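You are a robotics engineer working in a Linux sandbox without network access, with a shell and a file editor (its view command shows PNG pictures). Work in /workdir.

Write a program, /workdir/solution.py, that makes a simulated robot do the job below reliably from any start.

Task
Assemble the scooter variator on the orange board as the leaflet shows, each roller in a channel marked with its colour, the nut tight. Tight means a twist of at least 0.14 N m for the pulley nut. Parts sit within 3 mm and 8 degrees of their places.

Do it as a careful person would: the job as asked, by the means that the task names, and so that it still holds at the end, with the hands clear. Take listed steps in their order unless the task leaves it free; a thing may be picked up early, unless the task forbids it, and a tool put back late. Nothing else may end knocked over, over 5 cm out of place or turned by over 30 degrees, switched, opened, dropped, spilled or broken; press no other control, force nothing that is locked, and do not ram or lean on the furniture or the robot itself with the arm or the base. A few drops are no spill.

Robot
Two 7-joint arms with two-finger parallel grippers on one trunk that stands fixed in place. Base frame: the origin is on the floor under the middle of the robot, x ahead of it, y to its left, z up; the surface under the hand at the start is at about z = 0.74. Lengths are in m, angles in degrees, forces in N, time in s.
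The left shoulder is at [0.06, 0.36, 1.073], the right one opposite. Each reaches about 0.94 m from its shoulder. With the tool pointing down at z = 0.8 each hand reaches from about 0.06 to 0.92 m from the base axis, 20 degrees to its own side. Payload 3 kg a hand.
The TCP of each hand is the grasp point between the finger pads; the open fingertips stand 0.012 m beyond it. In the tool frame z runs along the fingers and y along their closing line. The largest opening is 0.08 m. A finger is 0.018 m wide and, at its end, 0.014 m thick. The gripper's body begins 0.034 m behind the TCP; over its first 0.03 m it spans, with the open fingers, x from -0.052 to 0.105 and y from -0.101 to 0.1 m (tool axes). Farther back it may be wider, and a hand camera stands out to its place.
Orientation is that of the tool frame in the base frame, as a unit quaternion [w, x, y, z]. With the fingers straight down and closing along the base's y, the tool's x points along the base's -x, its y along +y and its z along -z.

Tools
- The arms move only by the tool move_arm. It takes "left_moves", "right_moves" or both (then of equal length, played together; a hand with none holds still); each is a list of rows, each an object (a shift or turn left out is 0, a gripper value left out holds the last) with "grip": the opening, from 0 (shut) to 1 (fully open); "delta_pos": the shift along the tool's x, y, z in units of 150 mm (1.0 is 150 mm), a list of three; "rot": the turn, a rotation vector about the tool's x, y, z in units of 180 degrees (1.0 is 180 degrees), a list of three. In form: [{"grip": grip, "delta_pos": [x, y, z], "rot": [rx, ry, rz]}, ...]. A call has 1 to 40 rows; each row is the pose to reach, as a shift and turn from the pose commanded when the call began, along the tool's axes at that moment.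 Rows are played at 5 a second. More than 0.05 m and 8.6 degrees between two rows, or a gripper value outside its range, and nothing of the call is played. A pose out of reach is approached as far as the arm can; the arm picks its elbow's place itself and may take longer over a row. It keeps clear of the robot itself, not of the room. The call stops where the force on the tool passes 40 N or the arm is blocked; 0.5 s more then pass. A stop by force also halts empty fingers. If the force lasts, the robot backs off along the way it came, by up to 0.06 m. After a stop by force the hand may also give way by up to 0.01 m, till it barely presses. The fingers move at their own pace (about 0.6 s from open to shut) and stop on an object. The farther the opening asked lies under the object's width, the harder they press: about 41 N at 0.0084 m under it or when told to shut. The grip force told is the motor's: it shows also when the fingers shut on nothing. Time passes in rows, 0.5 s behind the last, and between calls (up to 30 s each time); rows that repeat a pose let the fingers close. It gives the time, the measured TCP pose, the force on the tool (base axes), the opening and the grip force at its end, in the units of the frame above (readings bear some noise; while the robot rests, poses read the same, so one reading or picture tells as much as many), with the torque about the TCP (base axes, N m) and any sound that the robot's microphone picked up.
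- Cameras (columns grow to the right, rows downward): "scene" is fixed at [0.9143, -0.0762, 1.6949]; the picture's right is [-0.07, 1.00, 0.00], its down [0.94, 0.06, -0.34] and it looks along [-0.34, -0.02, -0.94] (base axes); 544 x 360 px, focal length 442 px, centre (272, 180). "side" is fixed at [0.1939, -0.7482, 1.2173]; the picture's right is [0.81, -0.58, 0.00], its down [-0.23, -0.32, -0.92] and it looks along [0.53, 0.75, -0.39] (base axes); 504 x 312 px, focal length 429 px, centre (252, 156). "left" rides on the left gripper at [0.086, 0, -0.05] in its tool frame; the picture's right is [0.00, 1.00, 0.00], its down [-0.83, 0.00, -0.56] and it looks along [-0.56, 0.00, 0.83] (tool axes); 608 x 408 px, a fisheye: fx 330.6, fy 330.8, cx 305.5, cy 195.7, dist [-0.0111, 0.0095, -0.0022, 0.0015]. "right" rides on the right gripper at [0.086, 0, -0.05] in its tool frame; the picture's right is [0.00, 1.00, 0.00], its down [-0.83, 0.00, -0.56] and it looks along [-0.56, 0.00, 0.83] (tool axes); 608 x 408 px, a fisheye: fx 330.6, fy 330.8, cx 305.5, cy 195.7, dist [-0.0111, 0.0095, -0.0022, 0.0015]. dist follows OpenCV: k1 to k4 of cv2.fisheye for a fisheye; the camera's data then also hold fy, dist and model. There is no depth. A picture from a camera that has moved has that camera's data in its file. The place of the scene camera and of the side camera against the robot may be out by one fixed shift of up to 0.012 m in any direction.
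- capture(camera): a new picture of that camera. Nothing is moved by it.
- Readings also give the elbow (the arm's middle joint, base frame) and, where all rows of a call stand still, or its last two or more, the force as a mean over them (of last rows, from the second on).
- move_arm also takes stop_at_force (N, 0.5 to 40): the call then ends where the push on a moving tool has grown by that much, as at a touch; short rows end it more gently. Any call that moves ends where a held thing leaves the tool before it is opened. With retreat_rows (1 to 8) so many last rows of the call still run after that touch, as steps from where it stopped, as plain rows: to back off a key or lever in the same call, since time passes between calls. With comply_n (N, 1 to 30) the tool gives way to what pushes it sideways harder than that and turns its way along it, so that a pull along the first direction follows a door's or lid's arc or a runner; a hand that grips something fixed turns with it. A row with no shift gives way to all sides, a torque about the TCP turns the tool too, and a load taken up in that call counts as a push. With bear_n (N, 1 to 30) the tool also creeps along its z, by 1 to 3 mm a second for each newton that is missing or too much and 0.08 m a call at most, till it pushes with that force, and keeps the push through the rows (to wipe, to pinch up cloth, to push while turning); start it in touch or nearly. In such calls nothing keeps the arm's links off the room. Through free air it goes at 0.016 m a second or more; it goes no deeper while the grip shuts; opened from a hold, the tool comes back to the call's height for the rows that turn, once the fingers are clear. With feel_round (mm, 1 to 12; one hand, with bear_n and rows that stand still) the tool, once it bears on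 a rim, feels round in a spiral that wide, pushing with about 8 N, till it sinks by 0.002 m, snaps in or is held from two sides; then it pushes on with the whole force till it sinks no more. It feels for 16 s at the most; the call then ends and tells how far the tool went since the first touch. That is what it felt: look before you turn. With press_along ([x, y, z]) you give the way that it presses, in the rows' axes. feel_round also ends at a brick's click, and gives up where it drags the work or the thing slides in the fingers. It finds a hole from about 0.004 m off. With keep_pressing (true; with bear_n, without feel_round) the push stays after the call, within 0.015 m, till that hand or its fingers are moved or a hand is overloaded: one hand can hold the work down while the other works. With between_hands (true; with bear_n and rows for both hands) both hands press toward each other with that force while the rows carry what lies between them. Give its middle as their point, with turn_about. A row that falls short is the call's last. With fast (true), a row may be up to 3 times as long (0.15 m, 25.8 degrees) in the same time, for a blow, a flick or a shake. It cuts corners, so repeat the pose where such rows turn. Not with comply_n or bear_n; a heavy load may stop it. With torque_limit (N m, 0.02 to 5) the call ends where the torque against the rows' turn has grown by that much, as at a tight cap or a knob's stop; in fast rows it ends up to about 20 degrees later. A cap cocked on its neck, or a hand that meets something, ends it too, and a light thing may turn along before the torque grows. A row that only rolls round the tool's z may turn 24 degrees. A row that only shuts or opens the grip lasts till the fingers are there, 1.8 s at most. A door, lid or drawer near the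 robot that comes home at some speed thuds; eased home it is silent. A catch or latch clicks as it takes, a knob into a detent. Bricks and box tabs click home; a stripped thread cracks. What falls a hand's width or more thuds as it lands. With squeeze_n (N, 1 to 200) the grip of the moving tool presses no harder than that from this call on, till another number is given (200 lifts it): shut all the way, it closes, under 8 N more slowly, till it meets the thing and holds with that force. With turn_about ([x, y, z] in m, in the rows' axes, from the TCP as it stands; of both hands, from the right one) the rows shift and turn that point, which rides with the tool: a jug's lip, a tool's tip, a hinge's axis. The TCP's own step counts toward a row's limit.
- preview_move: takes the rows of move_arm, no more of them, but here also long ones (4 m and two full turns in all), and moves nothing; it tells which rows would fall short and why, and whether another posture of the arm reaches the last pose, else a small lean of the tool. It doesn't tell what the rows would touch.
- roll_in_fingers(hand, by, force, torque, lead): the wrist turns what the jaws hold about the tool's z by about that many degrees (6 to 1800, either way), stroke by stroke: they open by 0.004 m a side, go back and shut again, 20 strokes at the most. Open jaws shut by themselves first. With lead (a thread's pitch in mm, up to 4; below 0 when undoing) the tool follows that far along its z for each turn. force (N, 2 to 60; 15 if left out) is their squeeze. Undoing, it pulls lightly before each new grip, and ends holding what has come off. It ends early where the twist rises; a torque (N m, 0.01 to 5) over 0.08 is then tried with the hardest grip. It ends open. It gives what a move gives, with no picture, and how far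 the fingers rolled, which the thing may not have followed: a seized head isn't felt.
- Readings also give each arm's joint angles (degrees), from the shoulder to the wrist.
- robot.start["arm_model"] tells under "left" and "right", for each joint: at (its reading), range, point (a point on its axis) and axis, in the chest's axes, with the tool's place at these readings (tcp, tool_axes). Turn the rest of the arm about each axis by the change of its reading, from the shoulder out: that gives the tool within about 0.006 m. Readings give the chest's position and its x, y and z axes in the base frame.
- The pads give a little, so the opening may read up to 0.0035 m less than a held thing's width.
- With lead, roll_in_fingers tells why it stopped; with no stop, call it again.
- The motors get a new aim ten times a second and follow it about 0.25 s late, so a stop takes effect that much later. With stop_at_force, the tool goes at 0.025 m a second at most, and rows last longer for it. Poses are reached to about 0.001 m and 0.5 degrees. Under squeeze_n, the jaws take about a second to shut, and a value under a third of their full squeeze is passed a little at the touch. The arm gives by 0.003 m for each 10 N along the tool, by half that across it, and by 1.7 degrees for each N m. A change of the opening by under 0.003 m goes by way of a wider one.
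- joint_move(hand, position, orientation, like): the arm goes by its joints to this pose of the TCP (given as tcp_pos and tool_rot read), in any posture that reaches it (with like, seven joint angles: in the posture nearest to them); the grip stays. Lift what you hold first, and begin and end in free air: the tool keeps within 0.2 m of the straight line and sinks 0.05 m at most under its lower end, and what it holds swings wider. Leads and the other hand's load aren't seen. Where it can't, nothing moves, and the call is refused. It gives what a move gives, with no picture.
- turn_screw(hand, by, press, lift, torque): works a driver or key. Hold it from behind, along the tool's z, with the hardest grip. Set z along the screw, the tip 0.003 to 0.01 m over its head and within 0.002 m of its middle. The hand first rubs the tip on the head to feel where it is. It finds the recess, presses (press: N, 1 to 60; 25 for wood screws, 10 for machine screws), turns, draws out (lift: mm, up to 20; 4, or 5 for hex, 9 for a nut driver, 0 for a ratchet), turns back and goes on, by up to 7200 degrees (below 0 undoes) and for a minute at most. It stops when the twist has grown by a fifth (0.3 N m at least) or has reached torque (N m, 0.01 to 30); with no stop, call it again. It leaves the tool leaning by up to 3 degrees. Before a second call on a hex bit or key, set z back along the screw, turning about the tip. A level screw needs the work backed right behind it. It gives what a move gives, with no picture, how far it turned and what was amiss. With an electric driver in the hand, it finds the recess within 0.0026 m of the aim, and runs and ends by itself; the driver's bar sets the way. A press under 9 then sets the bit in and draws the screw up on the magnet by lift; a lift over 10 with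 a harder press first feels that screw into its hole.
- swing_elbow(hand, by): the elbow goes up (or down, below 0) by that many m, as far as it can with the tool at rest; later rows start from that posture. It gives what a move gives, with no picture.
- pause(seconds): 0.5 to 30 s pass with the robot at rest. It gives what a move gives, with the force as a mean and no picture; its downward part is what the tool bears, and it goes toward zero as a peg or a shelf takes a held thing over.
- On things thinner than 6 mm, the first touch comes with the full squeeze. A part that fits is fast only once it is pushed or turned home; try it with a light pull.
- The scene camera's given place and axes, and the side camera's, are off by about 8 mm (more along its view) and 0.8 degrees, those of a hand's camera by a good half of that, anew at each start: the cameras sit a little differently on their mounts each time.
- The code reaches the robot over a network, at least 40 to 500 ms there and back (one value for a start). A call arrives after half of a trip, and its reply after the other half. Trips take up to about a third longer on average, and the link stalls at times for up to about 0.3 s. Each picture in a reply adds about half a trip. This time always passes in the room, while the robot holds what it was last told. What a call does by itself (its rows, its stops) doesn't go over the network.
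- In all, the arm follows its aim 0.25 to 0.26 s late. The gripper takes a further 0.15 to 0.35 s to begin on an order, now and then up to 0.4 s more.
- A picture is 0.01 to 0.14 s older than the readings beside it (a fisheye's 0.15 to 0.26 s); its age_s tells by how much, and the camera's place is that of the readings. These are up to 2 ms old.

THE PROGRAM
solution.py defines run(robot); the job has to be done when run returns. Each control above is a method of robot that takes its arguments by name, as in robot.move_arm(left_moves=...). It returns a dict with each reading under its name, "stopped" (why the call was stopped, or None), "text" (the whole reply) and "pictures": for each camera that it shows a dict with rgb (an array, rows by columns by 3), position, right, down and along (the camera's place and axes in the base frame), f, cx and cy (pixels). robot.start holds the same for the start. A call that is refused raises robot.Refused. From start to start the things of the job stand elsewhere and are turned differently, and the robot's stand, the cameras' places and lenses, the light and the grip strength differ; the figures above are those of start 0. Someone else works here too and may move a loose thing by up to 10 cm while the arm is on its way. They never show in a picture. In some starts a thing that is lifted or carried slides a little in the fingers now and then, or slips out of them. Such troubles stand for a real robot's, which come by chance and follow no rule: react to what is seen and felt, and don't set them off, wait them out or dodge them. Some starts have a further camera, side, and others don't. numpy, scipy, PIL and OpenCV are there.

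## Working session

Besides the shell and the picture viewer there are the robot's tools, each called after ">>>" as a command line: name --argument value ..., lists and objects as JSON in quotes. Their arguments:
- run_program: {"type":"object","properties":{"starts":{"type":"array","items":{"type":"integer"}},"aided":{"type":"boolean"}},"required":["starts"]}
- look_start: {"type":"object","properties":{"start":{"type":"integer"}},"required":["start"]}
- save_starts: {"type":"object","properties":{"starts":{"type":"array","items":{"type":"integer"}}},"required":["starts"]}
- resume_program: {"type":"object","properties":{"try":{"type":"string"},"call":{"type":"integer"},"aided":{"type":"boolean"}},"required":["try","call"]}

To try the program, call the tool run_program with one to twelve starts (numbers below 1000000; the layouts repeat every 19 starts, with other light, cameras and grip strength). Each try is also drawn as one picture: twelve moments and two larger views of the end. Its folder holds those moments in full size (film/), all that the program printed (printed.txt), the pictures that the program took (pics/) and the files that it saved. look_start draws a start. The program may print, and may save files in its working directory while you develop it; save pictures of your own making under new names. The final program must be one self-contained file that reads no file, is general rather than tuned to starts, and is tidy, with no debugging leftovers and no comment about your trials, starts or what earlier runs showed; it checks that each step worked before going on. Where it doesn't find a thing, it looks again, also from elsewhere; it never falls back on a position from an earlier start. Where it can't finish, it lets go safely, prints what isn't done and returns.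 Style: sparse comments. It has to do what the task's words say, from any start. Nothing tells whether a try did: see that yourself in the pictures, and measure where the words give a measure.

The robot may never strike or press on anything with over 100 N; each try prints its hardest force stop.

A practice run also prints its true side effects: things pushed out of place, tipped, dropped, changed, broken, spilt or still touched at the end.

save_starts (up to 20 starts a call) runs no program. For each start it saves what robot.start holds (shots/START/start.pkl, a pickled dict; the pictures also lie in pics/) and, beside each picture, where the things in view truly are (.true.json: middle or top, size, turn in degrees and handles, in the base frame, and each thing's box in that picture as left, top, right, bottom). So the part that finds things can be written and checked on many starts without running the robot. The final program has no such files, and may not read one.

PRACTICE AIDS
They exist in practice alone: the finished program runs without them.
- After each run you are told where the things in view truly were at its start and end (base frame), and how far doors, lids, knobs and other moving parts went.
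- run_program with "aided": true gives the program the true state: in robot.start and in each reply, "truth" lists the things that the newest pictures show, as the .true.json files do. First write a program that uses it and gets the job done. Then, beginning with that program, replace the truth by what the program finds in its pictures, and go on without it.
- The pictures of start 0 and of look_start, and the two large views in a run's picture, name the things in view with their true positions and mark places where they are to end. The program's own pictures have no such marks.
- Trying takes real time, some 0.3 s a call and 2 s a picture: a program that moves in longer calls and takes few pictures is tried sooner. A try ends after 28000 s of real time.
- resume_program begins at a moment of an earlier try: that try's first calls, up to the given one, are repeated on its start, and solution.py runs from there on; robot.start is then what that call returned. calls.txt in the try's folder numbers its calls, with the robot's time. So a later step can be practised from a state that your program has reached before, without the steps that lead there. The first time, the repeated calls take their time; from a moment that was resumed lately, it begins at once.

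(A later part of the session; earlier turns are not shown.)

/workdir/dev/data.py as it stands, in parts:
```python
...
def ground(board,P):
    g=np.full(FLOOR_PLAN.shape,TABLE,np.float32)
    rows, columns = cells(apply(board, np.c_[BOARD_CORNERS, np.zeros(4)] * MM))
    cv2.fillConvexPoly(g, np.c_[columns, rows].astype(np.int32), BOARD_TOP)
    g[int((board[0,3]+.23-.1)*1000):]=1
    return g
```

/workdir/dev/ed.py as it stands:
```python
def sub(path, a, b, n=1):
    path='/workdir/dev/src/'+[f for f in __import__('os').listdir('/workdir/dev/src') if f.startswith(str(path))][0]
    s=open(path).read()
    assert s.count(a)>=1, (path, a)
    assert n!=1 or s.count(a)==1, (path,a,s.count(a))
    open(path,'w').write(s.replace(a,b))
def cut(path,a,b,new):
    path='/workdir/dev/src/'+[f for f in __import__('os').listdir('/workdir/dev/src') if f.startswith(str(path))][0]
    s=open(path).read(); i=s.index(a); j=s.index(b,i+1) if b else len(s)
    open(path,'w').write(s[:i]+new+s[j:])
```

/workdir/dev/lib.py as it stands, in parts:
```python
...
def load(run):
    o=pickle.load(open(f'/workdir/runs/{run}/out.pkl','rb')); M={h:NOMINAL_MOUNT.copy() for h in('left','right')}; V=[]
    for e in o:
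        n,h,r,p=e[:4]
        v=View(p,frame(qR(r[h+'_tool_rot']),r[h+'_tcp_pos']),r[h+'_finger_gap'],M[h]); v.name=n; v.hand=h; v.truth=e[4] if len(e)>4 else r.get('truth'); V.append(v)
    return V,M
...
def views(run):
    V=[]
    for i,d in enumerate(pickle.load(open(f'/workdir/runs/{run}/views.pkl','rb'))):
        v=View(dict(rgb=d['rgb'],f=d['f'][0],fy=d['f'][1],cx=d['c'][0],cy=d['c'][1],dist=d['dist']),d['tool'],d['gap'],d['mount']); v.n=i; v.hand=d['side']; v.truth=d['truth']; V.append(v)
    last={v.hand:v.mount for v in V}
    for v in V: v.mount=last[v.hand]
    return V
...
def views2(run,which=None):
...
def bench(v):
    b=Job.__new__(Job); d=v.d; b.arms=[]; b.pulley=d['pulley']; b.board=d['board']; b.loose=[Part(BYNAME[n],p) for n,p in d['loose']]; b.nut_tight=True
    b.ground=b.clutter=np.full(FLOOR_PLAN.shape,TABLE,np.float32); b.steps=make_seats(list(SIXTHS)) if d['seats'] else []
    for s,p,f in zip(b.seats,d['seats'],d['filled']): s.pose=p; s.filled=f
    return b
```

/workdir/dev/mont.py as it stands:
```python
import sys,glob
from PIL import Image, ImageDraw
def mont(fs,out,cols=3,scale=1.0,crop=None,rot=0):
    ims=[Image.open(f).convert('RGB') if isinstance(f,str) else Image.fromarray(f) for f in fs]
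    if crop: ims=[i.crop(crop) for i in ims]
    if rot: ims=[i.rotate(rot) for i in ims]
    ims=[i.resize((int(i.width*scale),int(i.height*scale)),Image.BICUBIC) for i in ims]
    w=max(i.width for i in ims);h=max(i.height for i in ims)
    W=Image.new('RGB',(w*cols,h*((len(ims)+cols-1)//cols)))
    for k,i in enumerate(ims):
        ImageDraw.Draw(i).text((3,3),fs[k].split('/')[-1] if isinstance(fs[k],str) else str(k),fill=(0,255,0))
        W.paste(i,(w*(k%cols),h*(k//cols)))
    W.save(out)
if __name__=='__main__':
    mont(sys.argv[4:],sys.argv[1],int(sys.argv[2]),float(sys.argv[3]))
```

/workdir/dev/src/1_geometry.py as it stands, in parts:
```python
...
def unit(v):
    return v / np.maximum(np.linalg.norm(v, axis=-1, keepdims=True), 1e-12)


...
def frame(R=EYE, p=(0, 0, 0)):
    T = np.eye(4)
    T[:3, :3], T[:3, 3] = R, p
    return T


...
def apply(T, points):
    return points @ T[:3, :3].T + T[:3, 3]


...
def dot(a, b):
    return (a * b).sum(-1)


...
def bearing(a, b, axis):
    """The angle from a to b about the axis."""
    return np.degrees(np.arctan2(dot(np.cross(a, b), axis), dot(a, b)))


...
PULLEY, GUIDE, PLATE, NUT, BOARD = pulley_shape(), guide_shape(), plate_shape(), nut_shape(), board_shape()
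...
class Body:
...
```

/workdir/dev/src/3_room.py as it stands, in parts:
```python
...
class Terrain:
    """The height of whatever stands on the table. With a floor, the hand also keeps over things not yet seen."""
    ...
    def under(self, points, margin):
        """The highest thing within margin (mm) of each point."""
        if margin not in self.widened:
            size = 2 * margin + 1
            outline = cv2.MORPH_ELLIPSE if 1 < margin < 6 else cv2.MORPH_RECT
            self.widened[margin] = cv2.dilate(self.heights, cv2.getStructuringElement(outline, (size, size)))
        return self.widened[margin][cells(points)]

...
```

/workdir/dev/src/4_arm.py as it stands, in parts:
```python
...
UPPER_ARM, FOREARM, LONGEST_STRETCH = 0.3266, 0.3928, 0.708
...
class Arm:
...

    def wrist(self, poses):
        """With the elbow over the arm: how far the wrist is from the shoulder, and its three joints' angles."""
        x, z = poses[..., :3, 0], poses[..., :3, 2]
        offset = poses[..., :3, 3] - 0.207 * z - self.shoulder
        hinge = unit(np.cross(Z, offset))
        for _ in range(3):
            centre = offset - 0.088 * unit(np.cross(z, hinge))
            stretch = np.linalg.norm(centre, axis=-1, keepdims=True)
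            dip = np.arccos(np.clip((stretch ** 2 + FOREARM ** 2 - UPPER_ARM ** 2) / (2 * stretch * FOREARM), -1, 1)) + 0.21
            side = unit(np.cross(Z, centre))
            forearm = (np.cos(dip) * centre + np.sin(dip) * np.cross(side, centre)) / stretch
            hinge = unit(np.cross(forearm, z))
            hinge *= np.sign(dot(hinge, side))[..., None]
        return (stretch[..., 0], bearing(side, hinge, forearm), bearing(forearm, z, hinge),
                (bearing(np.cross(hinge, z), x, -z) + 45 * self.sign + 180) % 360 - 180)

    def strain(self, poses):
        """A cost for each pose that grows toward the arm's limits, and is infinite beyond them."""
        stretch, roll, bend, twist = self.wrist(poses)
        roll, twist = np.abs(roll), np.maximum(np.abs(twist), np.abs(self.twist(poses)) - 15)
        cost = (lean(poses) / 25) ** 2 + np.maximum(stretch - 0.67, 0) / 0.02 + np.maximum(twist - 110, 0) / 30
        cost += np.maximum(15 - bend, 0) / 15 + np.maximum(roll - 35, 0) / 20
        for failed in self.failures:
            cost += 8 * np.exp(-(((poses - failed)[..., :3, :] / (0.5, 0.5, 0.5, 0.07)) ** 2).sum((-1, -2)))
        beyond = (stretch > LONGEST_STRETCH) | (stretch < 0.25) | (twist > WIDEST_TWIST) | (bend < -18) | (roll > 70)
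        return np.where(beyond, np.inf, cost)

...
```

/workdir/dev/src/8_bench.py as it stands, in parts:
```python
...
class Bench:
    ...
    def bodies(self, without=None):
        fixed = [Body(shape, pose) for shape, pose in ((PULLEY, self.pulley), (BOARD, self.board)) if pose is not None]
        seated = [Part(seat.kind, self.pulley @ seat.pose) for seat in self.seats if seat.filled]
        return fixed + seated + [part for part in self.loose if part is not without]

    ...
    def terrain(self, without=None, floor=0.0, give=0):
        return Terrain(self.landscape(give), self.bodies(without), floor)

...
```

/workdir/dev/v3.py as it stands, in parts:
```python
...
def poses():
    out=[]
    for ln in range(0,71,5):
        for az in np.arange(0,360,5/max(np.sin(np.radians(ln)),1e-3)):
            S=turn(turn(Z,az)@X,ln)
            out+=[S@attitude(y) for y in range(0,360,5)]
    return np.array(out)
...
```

```bash
cd /workdir/runs; for s in 40 41 42 44 46 47 53 54; do echo == $s; grep -B3 -E "isn't seen" 021_start$s/log.txt | grep -E "is_seated|let_go" | cut -c1-170; done; echo; grep -h "is_seated roller" 021_start*/log.txt | grep -E "v[0-9]+ q" | awk '{print $4,$5}' | sort | tr '\n' ';'
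```

```text
== 40
  let_go at local [-27.1 -15.7  68.2] gap 17.0
  is_seated roller v37 q=0.89 n=12 local=[-26.6 -15.5  60.9] d=0.8 <yellow roller [-0.2  1.1  0.3] tilt 90>
== 41
  let_go at local [-26.6 -15.3  71.1] gap 16.8
  is_seated roller v44 q=0.85 n=15 local=[-26.9 -15.5  61.4] d=0.3 <yellow roller [-0.8 -0.4 -0. ] tilt 90>
  let_go at local [ 0.1 31.9 67.9] gap 17.0
  is_seated roller v58 q=0.86 n=14 local=[ 0.3 31.  61.2] d=0.5 <yellow roller [ 0.4  0.9 -0.9] tilt 90>
  let_go at local [-26.5  15.7  68.8] gap 17.0
  is_seated roller v66 q=0.90 n=17 local=[-26.5  16.3  61.3] d=0.9 <blue roller [-1.1  1.1 -0. ] tilt 90>
== 42
  let_go at local [ 27.4 -15.5  67.6] gap 16.9
  is_seated roller v50 q=0.19 n=5 local=[ 27.2 -15.5  61.5] d=0.2 <yellow roller [-0.4 -0.7 -0.3] tilt 90>
  let_go at local [ -0.1 -30.1  70.1] gap 17.0
  is_seated roller v76 q=0.86 n=13 local=[  0.4 -31.3  61.5] d=0.4 <blue roller [-0.4  1.  -1.5] tilt 90>
== 44
  let_go at local [  0.7 -31.2  69.2] gap 17.0
  is_seated roller v62 q=0.48 n=26 local=[  0.4 -31.3  61.5] d=0.4 <blue roller [-0.5 -1.6 -0.6] tilt 90>
== 46
  let_go at local [-0.3 31.7 69.3] gap 16.5
  is_seated roller v43 q=0.78 n=13 local=[ 0.2 30.7 61. ] d=0.8 <yellow roller [0.6 0.4 0. ] tilt 90>
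  let_go at local [-27.7  15.4  67.5] gap 16.9
  is_seated roller v82 q=0.76 n=12 local=[-27.   15.7  61.4] d=0.2 <blue roller [ 0.2  0.6 -0.4] tilt 90>
== 47
  let_go at local [-27.6 -15.7  70. ] gap 16.9
  is_seated roller v40 q=0.70 n=25 local=[-27.6 -15.7  61.8] d=0.5 <yellow roller [-0.1 -0.3 -0.7] tilt 92>
  let_go at local [27.5 15.4 68.7] gap 16.9
  is_seated roller v59 q=0.47 n=32 local=[27.5 15.7 61.2] d=0.5 <blue roller [-1.   0.1  0. ] tilt 92>
  is_seated nut v99 q=0.47 n=63 local=[-0.3  0.1 94.8] d=0.3 <pulley nut [-0.2  1.   0.3] tilt 2>
== 53
  let_go at local [-0.3  0.3 96.9] gap 23.3
  is_seated sleeve v80 q=0.55 n=44 local=[-0.3  0.1 51. ] d=0.3 <drive sleeve [-0.4  0.4  0.9] tilt 7>
== 54
  let_go at local [ 0.2 31.5 68.6] gap 16.9
  is_seated roller v49 q=0.64 n=15 local=[-0.2 31.1 61.3] d=0.3 <yellow roller [-0.3 -0.1 -0.3] tilt 97>
  let_go at local [ 0.2 -0.3 72.9] gap 23.4
  is_seated sleeve v73 q=0.53 n=44 local=[ 0.2 -0.  51.1] d=0.2 <drive sleeve [-0.2  0.4  0.3] tilt 173>

q=0.19 n=5;q=0.47 n=32;q=0.48 n=26;q=0.60 n=27;q=0.61 n=23;q=0.64 n=15;q=0.68 n=26;q=0.68 n=33;q=0.70 n=25;q=0.70 n=31;q=0.71 n=21;q=0.71 n=33;q=0.71 n=33;q=0.71 n=33;q=0.72 n=30;q=0.72 n=33;q=0.72 n=33;q=0.73 n=28;q=0.73 n=30;q=0.75 n=20;q=0.75 n=26;q=0.76 n=12;q=0.76 n=26;q=0.76 n=32;q=0.78 n=13;q=0.78 n=27;q=0.78 n=34;q=0.79 n=26;q=0.79 n=27;q=0.79 n=29;q=0.79 n=31;q=0.80 n=26;q=0.81 n=27;q=0.81 n=29;q=0.81 n=30;q=0.83 n=25;q=0.83 n=29;q=0.83 n=34;q=0.84 n=19;q=0.84 n=22;q=0.84 n=25;q=0.84 n=30;q=0.85 n=15;q=0.85 n=21;q=0.85 n=30;q=0.85 n=33;q=0.86 n=13;q=0.86 n=14;q=0.86 n=32;q=0.87 n=28;q=0.87 n=29;q=0.87 n=32;q=0.89 n=12;q=0.89 n=24;q=0.90 n=17;q=0.90 n=28;q=0.90 n=32;q=0.90 n=33;q=0.94 n=27;
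```

```bash
cd /workdir/runs; grep -B12 -A22 "slipped" 021_start40/log.txt | cut -c1-170; grep -h "left the tool" 0{17,19,21}_*/log.txt | cut -c1-200; grep -h -B3 "slipped" 021_start{39,46}/log.txt | cut -c1-170
```

```text
  let_go at local [27.7 15.5 70.1] gap 16.8
  refit_pulley v54 q=0.69 n=531 d=[ 0.2  0.4 -0.1] r[ 0.1 -0.1  0.1]
  is_seated roller v54 q=0.81 n=29 local=[27.4 15.7 61.2] d=0.4 <blue roller [ 0.2 -0.   0. ] tilt 90>
CHOOSE #229 t=420 cpu=115 blue roller left at [629.9 231.9 763.6] cost 3.9 width 18.0 open 27.0 lean 20 twist 57
  refit v55,56 q=0.74 n=117 d=[-0.6  0.1  0.1] r[1.6 0.6 0. ]
  refit v56 q=0.69 n=36 d=[-0.  0.  0.] r[0. 0. 0.]
  hover blue roller left at [630.5 232.  763.7] cost 3.2 width 18.0 open 27.0 lean 10 twist 58 <blue roller [-0.5 -0.  -0.7] tilt 90>
  align 0 err [-0.4 -0.   0.2]
  align 1 err [ 0.9 -0.  -0.1]
  took gap 16.9 load [-0.9  0.  18.1]
PUT #240 t=436 cpu=115 blue roller [ -0.  -31.3  61.5]
  #241 move_arm stopped=stopped in row 7 (left hand): the held thing left the tool;  F=[0.8, 0.0, -0.6] gap=0.0002 at [0.6568, 0.1023, 0.8884]
TROUBLE #241 t=438 cpu=115 the blue roller slipped out of the fingers [656.8 102.3 888.4]
LOOK_AROUND #242 t=439 cpu=115 [656.8 102.3 888.4]
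INSPECT #242 t=439 cpu=115
FIND_PULLEY_AGAIN #242 t=439 cpu=115
  refit_pulley v57 q=0.72 n=531 d=[-0.4 -0.8  0. ] r[-0.3  0.2  0. ]
  is_seated roller v58,59,60 q=0.29 n=131 local=[ -0.9 -31.   61.1] d=1.0 <yellow roller [-29.6  -7.2  -0. ] tilt 90>
  is_seated roller v58,59,60 q=0.25 n=134 local=[-27.5  15.5  61.2] d=0.5 <yellow roller [ 22.8 -18.8   0.1] tilt 90>
  recognise [648.2 105.8] v58,59,60 False -> blue roller q=0.41 <blue roller [-1.5 -4.1 -0.2] tilt 90>
  recognise [648.2 105.8] v58,59,60 True -> None q=0.00 <blue roller [  6.8 -18.8 -23.8] tilt 90>
  recognise [673.2 105.8] v58,59,60 False -> None q=0.00 <blue roller [-18.2 -18.8 -23.8] tilt 90>
  recognise [673.2 105.8] v58,59,60 True -> None q=0.00 <blue roller [-18.2 -18.8 -23.8] tilt 90>
  recognise [648.2  80.8] v58,59,60 False -> None q=0.00 <blue roller [  6.8   6.2 -23.8] tilt 90>
  recognise [648.2  80.8] v58,59,60 True -> None q=0.00 <blue roller [  6.8   6.2 -23.8] tilt 90>
  recognise [673.2  80.8] v58,59,60 False -> None q=0.00 <yellow roller [  3.8 -15.8 -23.8] tilt 90>
  recognise [673.2  80.8] v58,59,60 True -> None q=0.00 <yellow roller [  3.8 -15.8 -23.8] tilt 90>
  recognise [623.2 105.8] v58,59,60 False -> None q=0.00 <yellow roller [  2.8 -28.8 -23.8] tilt 90>
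  recognise [623.2 105.8] v58,59,60 True -> None q=0.00 <yellow roller [  2.8 -28.8 -23.8] tilt 90>
  recognise [623.2  80.8] v58,59,60 False -> None q=0.00 <yellow roller [  2.8  -3.8 -23.8] tilt 90>
  recognise [623.2  80.8] v58,59,60 True -> None q=0.00 <yellow roller [  2.8  -3.8 -23.8] tilt 90>
  recognise [698.2  80.8] v58,59,60 False -> None q=0.00 <yellow roller [-21.2 -15.8 -23.8] tilt 90>
  recognise [698.2  80.8] v58,59,60 True -> None q=0.00 <yellow roller [-21.2 -15.8 -23.8] tilt 90>
  recognise [648.2  55.8] v58,59,60 False -> None q=0.00 <variator pulley [ -0.2   0.2 -32.8] tilt 0>
  recognise [648.2  55.8] v58,59,60 True -> None q=0.00 <variator pulley [ -0.2   0.2 -32.8] tilt 0>
  #292 move_arm stopped=stopped in row 10 (left hand): the held thing left the tool; F=[0.5, -0.2, 0.6] gap=0.0 at [0.606, 0.1504, 0.8168]
  #323 move_arm stopped=stopped in row 2 (right hand): the held thing left the tool; F=[-0.4, -1.4, 1.5] gap=0.0 at [0.6307, 0.1387, 0.8064]
  #409 move_arm stopped=stopped in row 12 (left hand): the held thing left the tool; F=[0.0, -1.5, -0.6] gap=0.0 at [0.4655, -0.0825, 0.8817]
  #505 move_arm stopped=stopped in row 3 (left hand): the held thing left the tool;  F=[0.0, 1.0, 0.1] gap=0.0001 at [0.7623, 0.1713, 0.8245]
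  #275 move_arm stopped=stopped in row 9 (left hand): the held thing left the tool;  F=[-0.1, -0.6, -1.0] gap=0.0001 at [0.6949, 0.1167, 0.8242]
  #454 move_arm stopped=stopped in row 8 (right hand): the held thing left the tool; F=[0.7, -0.1, -0.2] gap=0.0 at [0.6687, -0.0651, 0.9002]
  #241 move_arm stopped=stopped in row 7 (left hand): the held thing left the tool;  F=[0.8, 0.0, -0.6] gap=0.0002 at [0.6568, 0.1023, 0.8884]
  #239 move_arm stopped=stopped in row 13 (left hand): the held thing left the tool; F=[0.5, -1.2, 0.0] gap=0.0 at [0.7145, 0.174, 0.8649]
  took gap 16.6 load [-0.4  0.  17.9]
PUT #274 t=521 cpu=141 blue roller [-27.1  15.6  61.5]
  #275 move_arm stopped=stopped in row 9 (left hand): the held thing left the tool;  F=[-0.1, -0.6, -1.0] gap=0.0001 at [0.6949, 0.1167, 0.8242]
TROUBLE #275 t=524 cpu=141 the blue roller slipped out of the fingers [694.9 116.7 824.2]
--
  took gap 23.2 load [ 0.   0.  23.7]
PUT #453 t=808 cpu=177 drive sleeve [ 0.  0. 51.]
  #454 move_arm stopped=stopped in row 8 (right hand): the held thing left the tool; F=[0.7, -0.1, -0.2] gap=0.0 at [0.6687, -0.0651, 0.9002]
TROUBLE #454 t=810 cpu=177 the drive sleeve slipped out of the fingers [668.7 -65.1 900.2]
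--
  took gap 16.5 load [-0.1  0.  18.1]
PUT #238 t=527 cpu=136 blue roller [ -0.  -31.3  61.5]
  #239 move_arm stopped=stopped in row 13 (left hand): the held thing left the tool; F=[0.5, -1.2, 0.0] gap=0.0 at [0.7145, 0.174, 0.8649]
TROUBLE #239 t=530 cpu=136 the blue roller slipped out of the fingers [714.5 174.  864.9]
```

```bash
cd /workdir/runs; grep -m1 -B14 -A8 "forearm on" 021_start53/log.txt | cut -c1-220; for s in 41 42 54; do echo == $s; awk '/PUT.*nut/{f=1} f' 021_start$s/log.txt | grep -v -E "^  refit v|check_load" | cut -c1-180 | head -34; done
```

```text
  took gap 14.0 load [-0.2  0.  10.2]
PUT #405 t=812 cpu=199 slide guide [-25.8  44.7  79. ]
  check_load v91 q=0.79 n=19 d=[-0.2 -0.  -0.8] r[-0.  -0.6 -0. ]
  refit_pulley v91 q=0.55 n=319 d=[0.1 0.  0.4] r[-0.  -0.2  0. ]
  align 1 err [-0.4 -0.2  0.8]
  let_go at local [-25.9  45.2  81.2] gap 14.0
  refit_pulley v92 q=0.56 n=307 d=[ 0.3  0.  -0.2] r[ 0.1  0.  -0.4]
  is_seated guide v92 q=0.91 n=46 local=[-26.2  44.4  79.3] d=0.6 <slide guide [-0.1  0.4  0.3] tilt 7>
CHOOSE #416 t=831 cpu=199 slide guide right at [882.4 -58.7 746.9] cost 8.4 width 13.2 open 27.2 lean 41 twist 118
  #419 joint_move stopped=None F=[0.5, 0.3, -0.4] gap=0.0599 at [0.4401, 0.4798, 1.0705]
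  refit v93,94 q=0.68 n=99 d=[-0.1  0.1 -0.4] r[-0.1 -0.2 -0.5]
  refit v94 q=0.79 n=41 d=[ 0. -0. -0.] r[ 0. -0.  0.]
  hover slide guide right at [882.5 -58.8 747.2] cost 8.5 width 13.2 open 27.2 lean 41 twist 119 <slide guide [-0.5 -0.2 -0.2] tilt 0>
  #427 move_arm stopped=stopped in row 5 (right hand): the arm was blocked (forearm  F=[0.7, 0.1, 0.6] gap=0.0271 at [0.8879, -0.0603, 0.8015]
TROUBLE #427 t=865 cpu=200 the right arm was stopped: stopped in row 5 (right hand): the arm was blocked (forearm on something outside); the commanded pose is now the measured one [887.9 -60.3 801.5]
LOOK_AROUND #428 t=866 cpu=200 [887.9 -60.3 801.5]
SEARCHED #437 t=881 cpu=201 missing {}
CHOOSE #437 t=881 cpu=202 slide guide right at [882.5 -58.8 747.2] cost 16.1 width 13.2 open 27.2 lean 41 twist 119
  refit v98,99 q=0.70 n=97 d=[-0.  -0.   0.3] r[ 0.  -0.5 -0.4]
  refit v99 q=0.78 n=39 d=[ 0. -0. -0.] r[-0. -0.  0.]
  hover slide guide right at [882.5 -58.9 747. ] cost 16.1 width 13.2 open 27.2 lean 41 twist 120 <slide guide [-0.5 -0.1  0. ] tilt 0>
  #445 move_arm stopped=stopped in row 4 (right hand): the arm was blocked (forearm  F=[0.2, -0.4, 0.4] gap=0.0272 at [0.8805, -0.0598, 0.7976]
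TROUBLE #445 t=898 cpu=202 the right arm was stopped: stopped in row 4 (right hand): the arm was blocked (forearm on something outside); the commanded pose is now the measured one [880.5 -59.8 797.6]
== 41
PUT #584 t=1013 cpu=165 nut [ 0.   0.  94.7]
  refit_pulley v110 q=0.76 n=194 d=[ 0.5  0.  -0.4] r[ 0.1 -0.3  0.2]
  align 2 err [0.  0.2 0. ]
  #590 move_arm stopped=stopped in row 5 (right hand): the force on the tool changed F=[-0.5, -1.1, -0.6] gap=0.018 at [0.5341, -0.1041, 0.8684]
TROUBLE #590 t=1024 cpu=166 the nut doesn't sit on the shaft's tip None
PUT #591 t=1025 cpu=166 nut [ 0.   0.  94.7]
  refit_pulley v111 q=0.77 n=193 d=[ 0.4 -0.1 -0.1] r[-0.  -0.3  0.4]
  align 4 err [-0.3 -0.3 -0.6]
  #599 move_arm stopped=stopped in row 4 (right hand): the force on the tool changed F=[1.0, -0.4, 0.1] gap=0.018 at [0.5345, -0.1041, 0.8688]
TROUBLE #599 t=1033 cpu=166 the nut doesn't sit on the shaft's tip None
PUT #600 t=1034 cpu=166 nut [ 0.   0.  94.7]
  refit_pulley v112 q=0.78 n=196 d=[-0.1  0.   0. ] r[ 0.  -0.1  0. ]
  align 8 err [ 0.5 -0.7  0.2]
  #612 move_arm stopped=stopped in row 4 (right hand): the force on the tool changed F=[-0.3, -0.8, -0.9] gap=0.018 at [0.5347, -0.1044, 0.8686]
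TROUBLE #612 t=1045 cpu=166 the nut doesn't sit on the shaft's tip None
PUT #613 t=1046 cpu=166 nut [ 0.   0.  94.7]
  refit_pulley v113 q=0.75 n=179 d=[ 0.6  0.1 -0.1] r[ 0.  -0.  -0.4]
  align 2 err [0.2 0.1 0. ]
  #619 move_arm stopped=stopped in row 6 (right hand): the force on the tool changed F=[0.9, 1.1, -0.4] gap=0.018 at [0.5334, -0.104, 0.8649]
  #620 roll lead=1.50 rolled=720.0 z=862.5 gap=0.03 None
  align 1 err [-0.1  0.1 -0.5]
  #622 roll lead=1.50 rolled=720.0 z=859.0 gap=0.03 None
  align 1 err [-0.1  0.1 -0.1]
  #624 roll lead=1.50 rolled=720.0 z=856.0 gap=0.03 None
  align 1 err [ 0.3  0.1 -0.1]
  #626 roll lead=0.20 rolled=2.0 z=856.2 gap=0.03 the twist at the wrist rose to the torque asked for
  refit_pulley v114 q=0.72 n=215 d=[-0.1 -0.3  0.1] r[-0.1  0.1 -0.1]
  is_seated nut v114 q=0.63 n=57 local=[ 0.2  0.2 94.6] d=0.3 <pulley nut [-0.3  0.6 -0.5] tilt 0>
END #633 t=1231 cpu=167
== 42
PUT #603 t=1014 cpu=177 nut [ 0.   0.  94.7]
  refit_pulley v115 q=0.72 n=186 d=[ 0.2  0.2 -0.1] r[ 0.1 -0.1 -0.2]
  align 8 err [-0.3 -0.2  0.6]
  #615 move_arm stopped=stopped in row 4 (right hand): the force on the tool changed F=[-0.1, -1.0, 0.5] gap=0.0186 at [0.7436, 0.0007, 0.8678]
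TROUBLE #615 t=1027 cpu=177 the nut doesn't sit on the shaft's tip None
PUT #616 t=1028 cpu=177 nut [ 0.   0.  94.7]
  refit_pulley v116 q=0.71 n=186 d=[-0.2 -0.2  0.3] r[-0.1 -0.   0.2]
  align 7 err [ 0.5  0.1 -0. ]
  #627 move_arm stopped=stopped in row 6 (right hand): the force on the tool changed F=[2.6, 2.6, -0.5] gap=0.0186 at [0.7429, 0.0004, 0.8639]
  #628 roll lead=1.50 rolled=720.0 z=860.1 gap=0.0297 None
  align 1 err [ 0.5  0.2 -0.1]
  #630 roll lead=1.50 rolled=720.0 z=858.5 gap=0.0296 None
  align 1 err [0.5 0.4 0.7]
  #632 roll lead=1.40 rolled=720.0 z=856.2 gap=0.0296 None
  align 2 err [0.1 0.4 0.4]
  #635 roll lead=0.20 rolled=2.0 z=855.2 gap=0.0296 the twist at the wrist rose to the torque asked for
  refit_pulley v117 q=0.73 n=189 d=[ 0.2 -0.2 -0.2] r[-0.1  0.  -0.3]
  is_seated nut v117 q=0.75 n=63 local=[-0.2  0.3 94.8] d=0.3 <pulley nut [ 0.  -0.3 -0.2] tilt 0>
END #642 t=1213 cpu=178
== 54
PUT #508 t=886 cpu=163 nut [ 0.   0.  94.7]
  refit_pulley v102 q=0.74 n=184 d=[-0.5 -0.1  0. ] r[-0.1 -0.  -0.6]
  align 2 err [-0.1  0.2  0.1]
  #514 move_arm stopped=stopped in row 5 (right hand): the force on the tool changed F=[-0.8, 0.4, 0.1] gap=0.0183 at [0.5392, 0.1081, 0.8616]
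TROUBLE #514 t=896 cpu=163 the nut doesn't sit on the shaft's tip None
PUT #515 t=897 cpu=163 nut [ 0.   0.  94.7]
  refit_pulley v103 q=0.72 n=183 d=[-0.1  0.1 -0. ] r[0.1 0.1 0.3]
  align 1 err [ 0.4 -0.2  0.2]
  #520 move_arm stopped=stopped in row 6 (right hand): the force on the tool changed F=[0.4, 0.4, -0.3] gap=0.0183 at [0.5388, 0.1076, 0.8585]
  #521 roll lead=1.50 rolled=720.0 z=856.5 gap=0.0296 None
  align 8 err [-0.1 -0.1 -0.6]
  #530 roll lead=1.50 rolled=720.0 z=854.1 gap=0.0296 None
  align 4 err [ 0.1  0.3 -0.6]
  #535 roll lead=1.50 rolled=720.0 z=850.4 gap=0.0296 None
  align 1 err [0.4 0.1 0.4]
  #537 roll lead=0.20 rolled=2.0 z=849.0 gap=0.0296 the twist at the wrist rose to the torque asked for
  refit_pulley v104 q=0.67 n=202 d=[ 0.1  0.4 -0.4] r[0.1 0.1 0.4]
  is_seated nut v104 q=0.57 n=57 local=[-0.3 -0.1 94.6] d=0.3 <pulley nut [-0.6  0.   0.3] tilt 7>
  #545 joint_move stopped=None F=[-0.1, 0.2, 0.1] gap=0.0596 at [0.4398, -0.4804, 1.07]
END #545 t=1089 cpu=164
```

```bash
cd /workdir/runs; sed -n 197,232p 021_start39/log.txt | cut -c1-170; for r in 019_start* 021_start46; do grep -A40 "slipped" $r/log.txt | grep -E "slipped|ADD|SURVEY" | cut -c1-130; done; python3 - <<'E'
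import pickle
D=pickle.load(open('/workdir/runs/021_start41/views.pkl','rb'))
print([t for t in D[-1]['truth'] if 'nut' in t['name']])
E
tail -5 021_start41/calls.txt; grep -h "roll lead" 021_*/log.txt | awk '{printf "%s %s; ",$4,($7=="None"?"":"STOP\n")}'
```

```text
CHOOSE #294 t=560 cpu=150 blue roller left at [695.1 160.3 764.5] cost 3.0 width 18.0 open 32.0 lean 2 twist 51
  refit v74,75 q=0.78 n=119 d=[ 0.2  0.2 -0. ] r[0.2 0.5 0. ]
  refit v75 q=0.68 n=38 d=[ 0. -0. -0.] r[0. 0. 0.]
  hover blue roller left at [694.9 160.3 764.7] cost 1.6 width 18.0 open 32.0 lean 2 twist 52 <blue roller [ 0.1 -0.3 -0.7] tilt 90>
  align 0 err [0.9 0.2 0.9]
  align 2 err [ 0.3  0.4 -0.5]
  took gap 16.6 load [-0.5  0.  18.9]
PUT #306 t=578 cpu=151 blue roller [-27.1  15.6  61.5]
  check_load v76 q=0.54 n=23 d=[-0.   0.1 -0. ] r[0. 0. 0.]
  check_load roller v76 q=0.60 n=22 local=[-26.9  15.4  85.9] d=4.9 <blue roller [ 0.3 -1.1 -1.2] tilt 88>
  refit_pulley v76 q=0.69 n=331 d=[ 0.2 -0.7  0.3] r[-0.2  0.1  0.2]
  align 7 err [-0.2 -0.2  0.1]
  check_load v77 q=0.54 n=23 d=[-0. -0. -0.] r[0. 0. 0.]
  check_load roller v77 q=0.57 n=22 local=[-27.3  16.4  88.1] d=5.0 <blue roller [-0.  -0.4 -1.7] tilt 87>
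  refit_pulley v77 q=0.70 n=332 d=[0.2 0.2 0.1] r[0.  0.1 0. ]
  align 1 err [-0.1  0.   0.1]
  check_load v78 q=0.53 n=23 d=[-0.  0. -0.] r[0. 0. 0.]
  check_load roller v78 q=0.53 n=23 local=[-25.4  15.6  85.8] d=5.0 <blue roller [-0.2 -0.4 -1.6] tilt 87>
  refit_pulley v78 q=0.69 n=334 d=[ 0.2 -0.  -0.2] r[-0.  -0.1  0.1]
  align 4 err [0.2 0.1 0.8]
  check_load v79 q=0.56 n=23 d=[-0. -0. -0.] r[0. 0. 0.]
  check_load roller v79 q=0.60 n=22 local=[-26.4  15.4  86.8] d=5.0 <blue roller [-0.3 -1.  -1.3] tilt 87>
  refit_pulley v79 q=0.69 n=331 d=[-0.3 -0.2  0.2] r[-0.   0.1 -0.1]
  align 2 err [-0.6  0.2  1. ]
  check_load v80 q=0.66 n=23 d=[ 0.  -0.4 -0. ] r[ 0.  0. -0.]
  refit_pulley v80 q=0.70 n=336 d=[ 0.4  0.1 -0.1] r[ 0.  -0.1  0. ]
  align 4 err [0.5 0.1 1.1]
  check_load v81 q=0.60 n=23 d=[ 0. -0. -0.] r[0. 0. 0.]
  refit_pulley v81 q=0.70 n=331 d=[-0.2  0.  -0.1] r[0. 0. 0.]
  align 6 err [ 0.4 -0.1 -0.5]
TROUBLE #360 t=640 cpu=157 the blue roller jams over its seat None
STAGE #361 t=641 cpu=157 blue roller
  #363 move_arm stopped=stopped in row 9 (left hand): the force on the tool changed  F=[-0.5, 0.0, 1.0] gap=0.0166 at [0.4757, 0.0819, 0.7724]
  let_go at local [-285.4  -69.     0.8] gap 16.6
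CHOOSE #366 t=653 cpu=158 blue roller left at [475.3  81.8 753.2] cost 1.4 width 18.0 open 32.0 lean 0 twist -90
  refit v82,83 q=0.78 n=125 d=[-0.4 -1.1  0.7] r[ 1.1 -0.3 -0. ]
TROUBLE #323 t=619 cpu=112 the blue roller slipped out of the fingers [630.7 138.7 806.4]
  ADD blue roller [630.3 140.3 764.1] r[  1.3 126.1 127.3] 
TROUBLE #409 t=782 cpu=130 the slide guide slipped out of the fingers [465.5 -82.5 881.7]
  ADD slide guide [444.9 -78.4 804.2] r[-80.3  57.  -56.8] 
TROUBLE #504 t=867 cpu=132 the drive sleeve slipped out of the fingers [762.1 171.4 815.9]
  ADD drive sleeve [844.9 237.3 769.1] r[22.1 22.5 89.1] 
TROUBLE #239 t=530 cpu=136 the blue roller slipped out of the fingers [714.5 174.  864.9]
[{'name': 'pulley nut', 'centre': [0.534, -0.104, 0.847], 'size': [0.022, 0.019, 0.011], 'yaw': 177.0, 'tilt': 0, 'foot_top_z': [0.841, 0.852]}]
629 1224.2 s move_arm
630 1225.3 s pause
631 1225.3 s capture
632 1226.8 s move_arm
633 1230.9 s move_arm
rolled=720.0 ; rolled=720.0 ; rolled=720.0 ; rolled=2.0 STOP
; rolled=720.0 ; rolled=720.0 ; rolled=720.0 ; rolled=2.0 STOP
; rolled=720.0 ; rolled=720.0 ; rolled=720.0 ; rolled=2.0 STOP
; rolled=720.0 ; rolled=720.0 ; rolled=720.0 ; rolled=183.0 STOP
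; rolled=720.0 ; rolled=720.0 ; rolled=720.0 ; rolled=2.0 STOP
; rolled=720.0 ; rolled=720.0 ; rolled=720.0 ; rolled=2.0 STOP
; rolled=720.0 ; rolled=720.0 ; rolled=720.0 ; rolled=2.0 STOP
; 
```

```bash
cd /workdir/dev; python3 - <<'E'
from ed import *
cut(4,'    def wrist(self','    def strain(','''    def posture(self, poses):
        """With the elbow over the arm: the wrist's place from the shoulder, the forearm's line, and the wrist's hinge."""
        z = poses[..., :3, 2]
        offset = poses[..., :3, 3] - 0.207 * z - self.shoulder
        hinge = unit(np.cross(Z, offset))
        for _ in range(3):
            centre = offset - 0.088 * unit(np.cross(z, hinge))
            stretch = np.linalg.norm(centre, axis=-1, keepdims=True)
            cosine = (stretch ** 2 + FOREARM ** 2 - UPPER_ARM ** 2) / (2 * stretch * FOREARM)
            dip = np.arccos(np.clip(cosine, -1, 1)) + 0.21
            side = unit(np.cross(Z, centre))
            forearm = (np.cos(dip) * centre + np.sin(dip) * np.cross(side, centre)) / stretch
            hinge = unit(np.cross(forearm, z))
            hinge *= np.sign(dot(hinge, side))[..., None]
        return centre, forearm, hinge

    def wrist(self, poses):
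        """How far the wrist is from the shoulder, and its three joints' angles."""
        x, z = poses[..., :3, 0], poses[..., :3, 2]
        centre, forearm, hinge = self.posture(poses)
        return (np.linalg.norm(centre, axis=-1), bearing(unit(np.cross(Z, centre)), hinge, forearm),
                bearing(forearm, z, hinge), (bearing(np.cross(hinge, z), x, -z) + 45 * self.sign + 180) % 360 - 180)

    def headroom(self, poses, terrain):
        """How far the wrist and the forearm could sink before they met something."""
        centre, forearm, hinge = self.posture(poses)
        points = np.array([self.shoulder + centre - back * forearm + aside * hinge
                           for back, aside in product((0, 0.07, 0.14, 0.21), (-0.08, 0, 0.08))])
        return (points[..., 2] - terrain.under(points, 45)).min(0) - 0.065

''')
E
cat > x1.py <<'E'
from lib import *
class R: start=pickle.load(open('/workdir/shots/0/start.pkl','rb'))
A={s:Arm(R,s) for s in ('left','right')}
D=pickle.load(open('/workdir/runs/021_start53/views.pkl','rb'))
v=views2('021_start53',[94])[94]; b=bench(v); T=b.terrain(); a=A['right']
tool=frame(v.tool[:3,:3],(.8879,-.0603,.8015)); c,f,h=a.posture(tool); print(v.tool[:3,3],c+a.shoulder,f,h,b.hub,apply(b.pulley,.104*Z),a.headroom(tool,T),a.wrist(tool))
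for p in b.bodies():
    if p.shape in(PULLEY,GUIDE):
        P=apply(p.pose,p.shape.sparse_cloud)-c-a.shoulder; L=np.c_[P@f,P@h,P@np.cross(f,h)]; k=np.hypot(L[:,2],np.maximum(np.abs(L[:,1])-.08,0)).argmin(); print(L[k]*1000)
out=[]
for run in glob.glob('/workdir/runs/021*'):
    D=pickle.load(open(run+'/views.pkl','rb')); g=np.load(run+'/ground.npz')['g']
    T=Terrain(g,[Body(PULLEY,D[-1]['pulley'])])
    for i,d in enumerate(D): out.append((round(float(A[d['side']].headroom(d['tool'],T))*1000),run[-2:],i))
print(sorted(out)[:30])
E
python3 x1.py
```

```text
[ 0.88 -0.06  0.81] [ 0.7  -0.13  0.91] [ 0.76  0.27 -0.6 ] [-0.61  0.63 -0.48] [ 0.59 -0.08  0.83] [ 0.59 -0.08  0.85] -0.0362344357808681 (np.float64(0.702967763762994), np.float64(-36.687375019681134), np.float64(16.314816052252286), np.float64(86.71554452235671))
[ 26.39 105.42 -24.69]
[ -0.83 137.19  -7.34]
[-62.36 163.24 -60.11]
[252.29  11.91   0.34]
[(-40, '53', 129), (-38, '53', 109), (-37, '53', 119), (-36, '53', 104), (-35, '53', 99), (-34, '53', 94), (-33, '53', 114), (-33, '53', 124), (33, '53', 30), (58, '53', 35), (65, '54', 71), (68, '53', 93), (68, '53', 98), (68, '53', 108), (68, '53', 113), (68, '53', 128), (69, '53', 118), (70, '53', 103), (71, '53', 123), (81, '54', 41), (89, '53', 43), (90, '53', 31), (93, '40', 124), (97, '53', 34), (98, '49', 79), (104, '40', 121), (107, '46', 109), (108, '47', 33), (109, '49', 41), (110, '39', 61)]
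```

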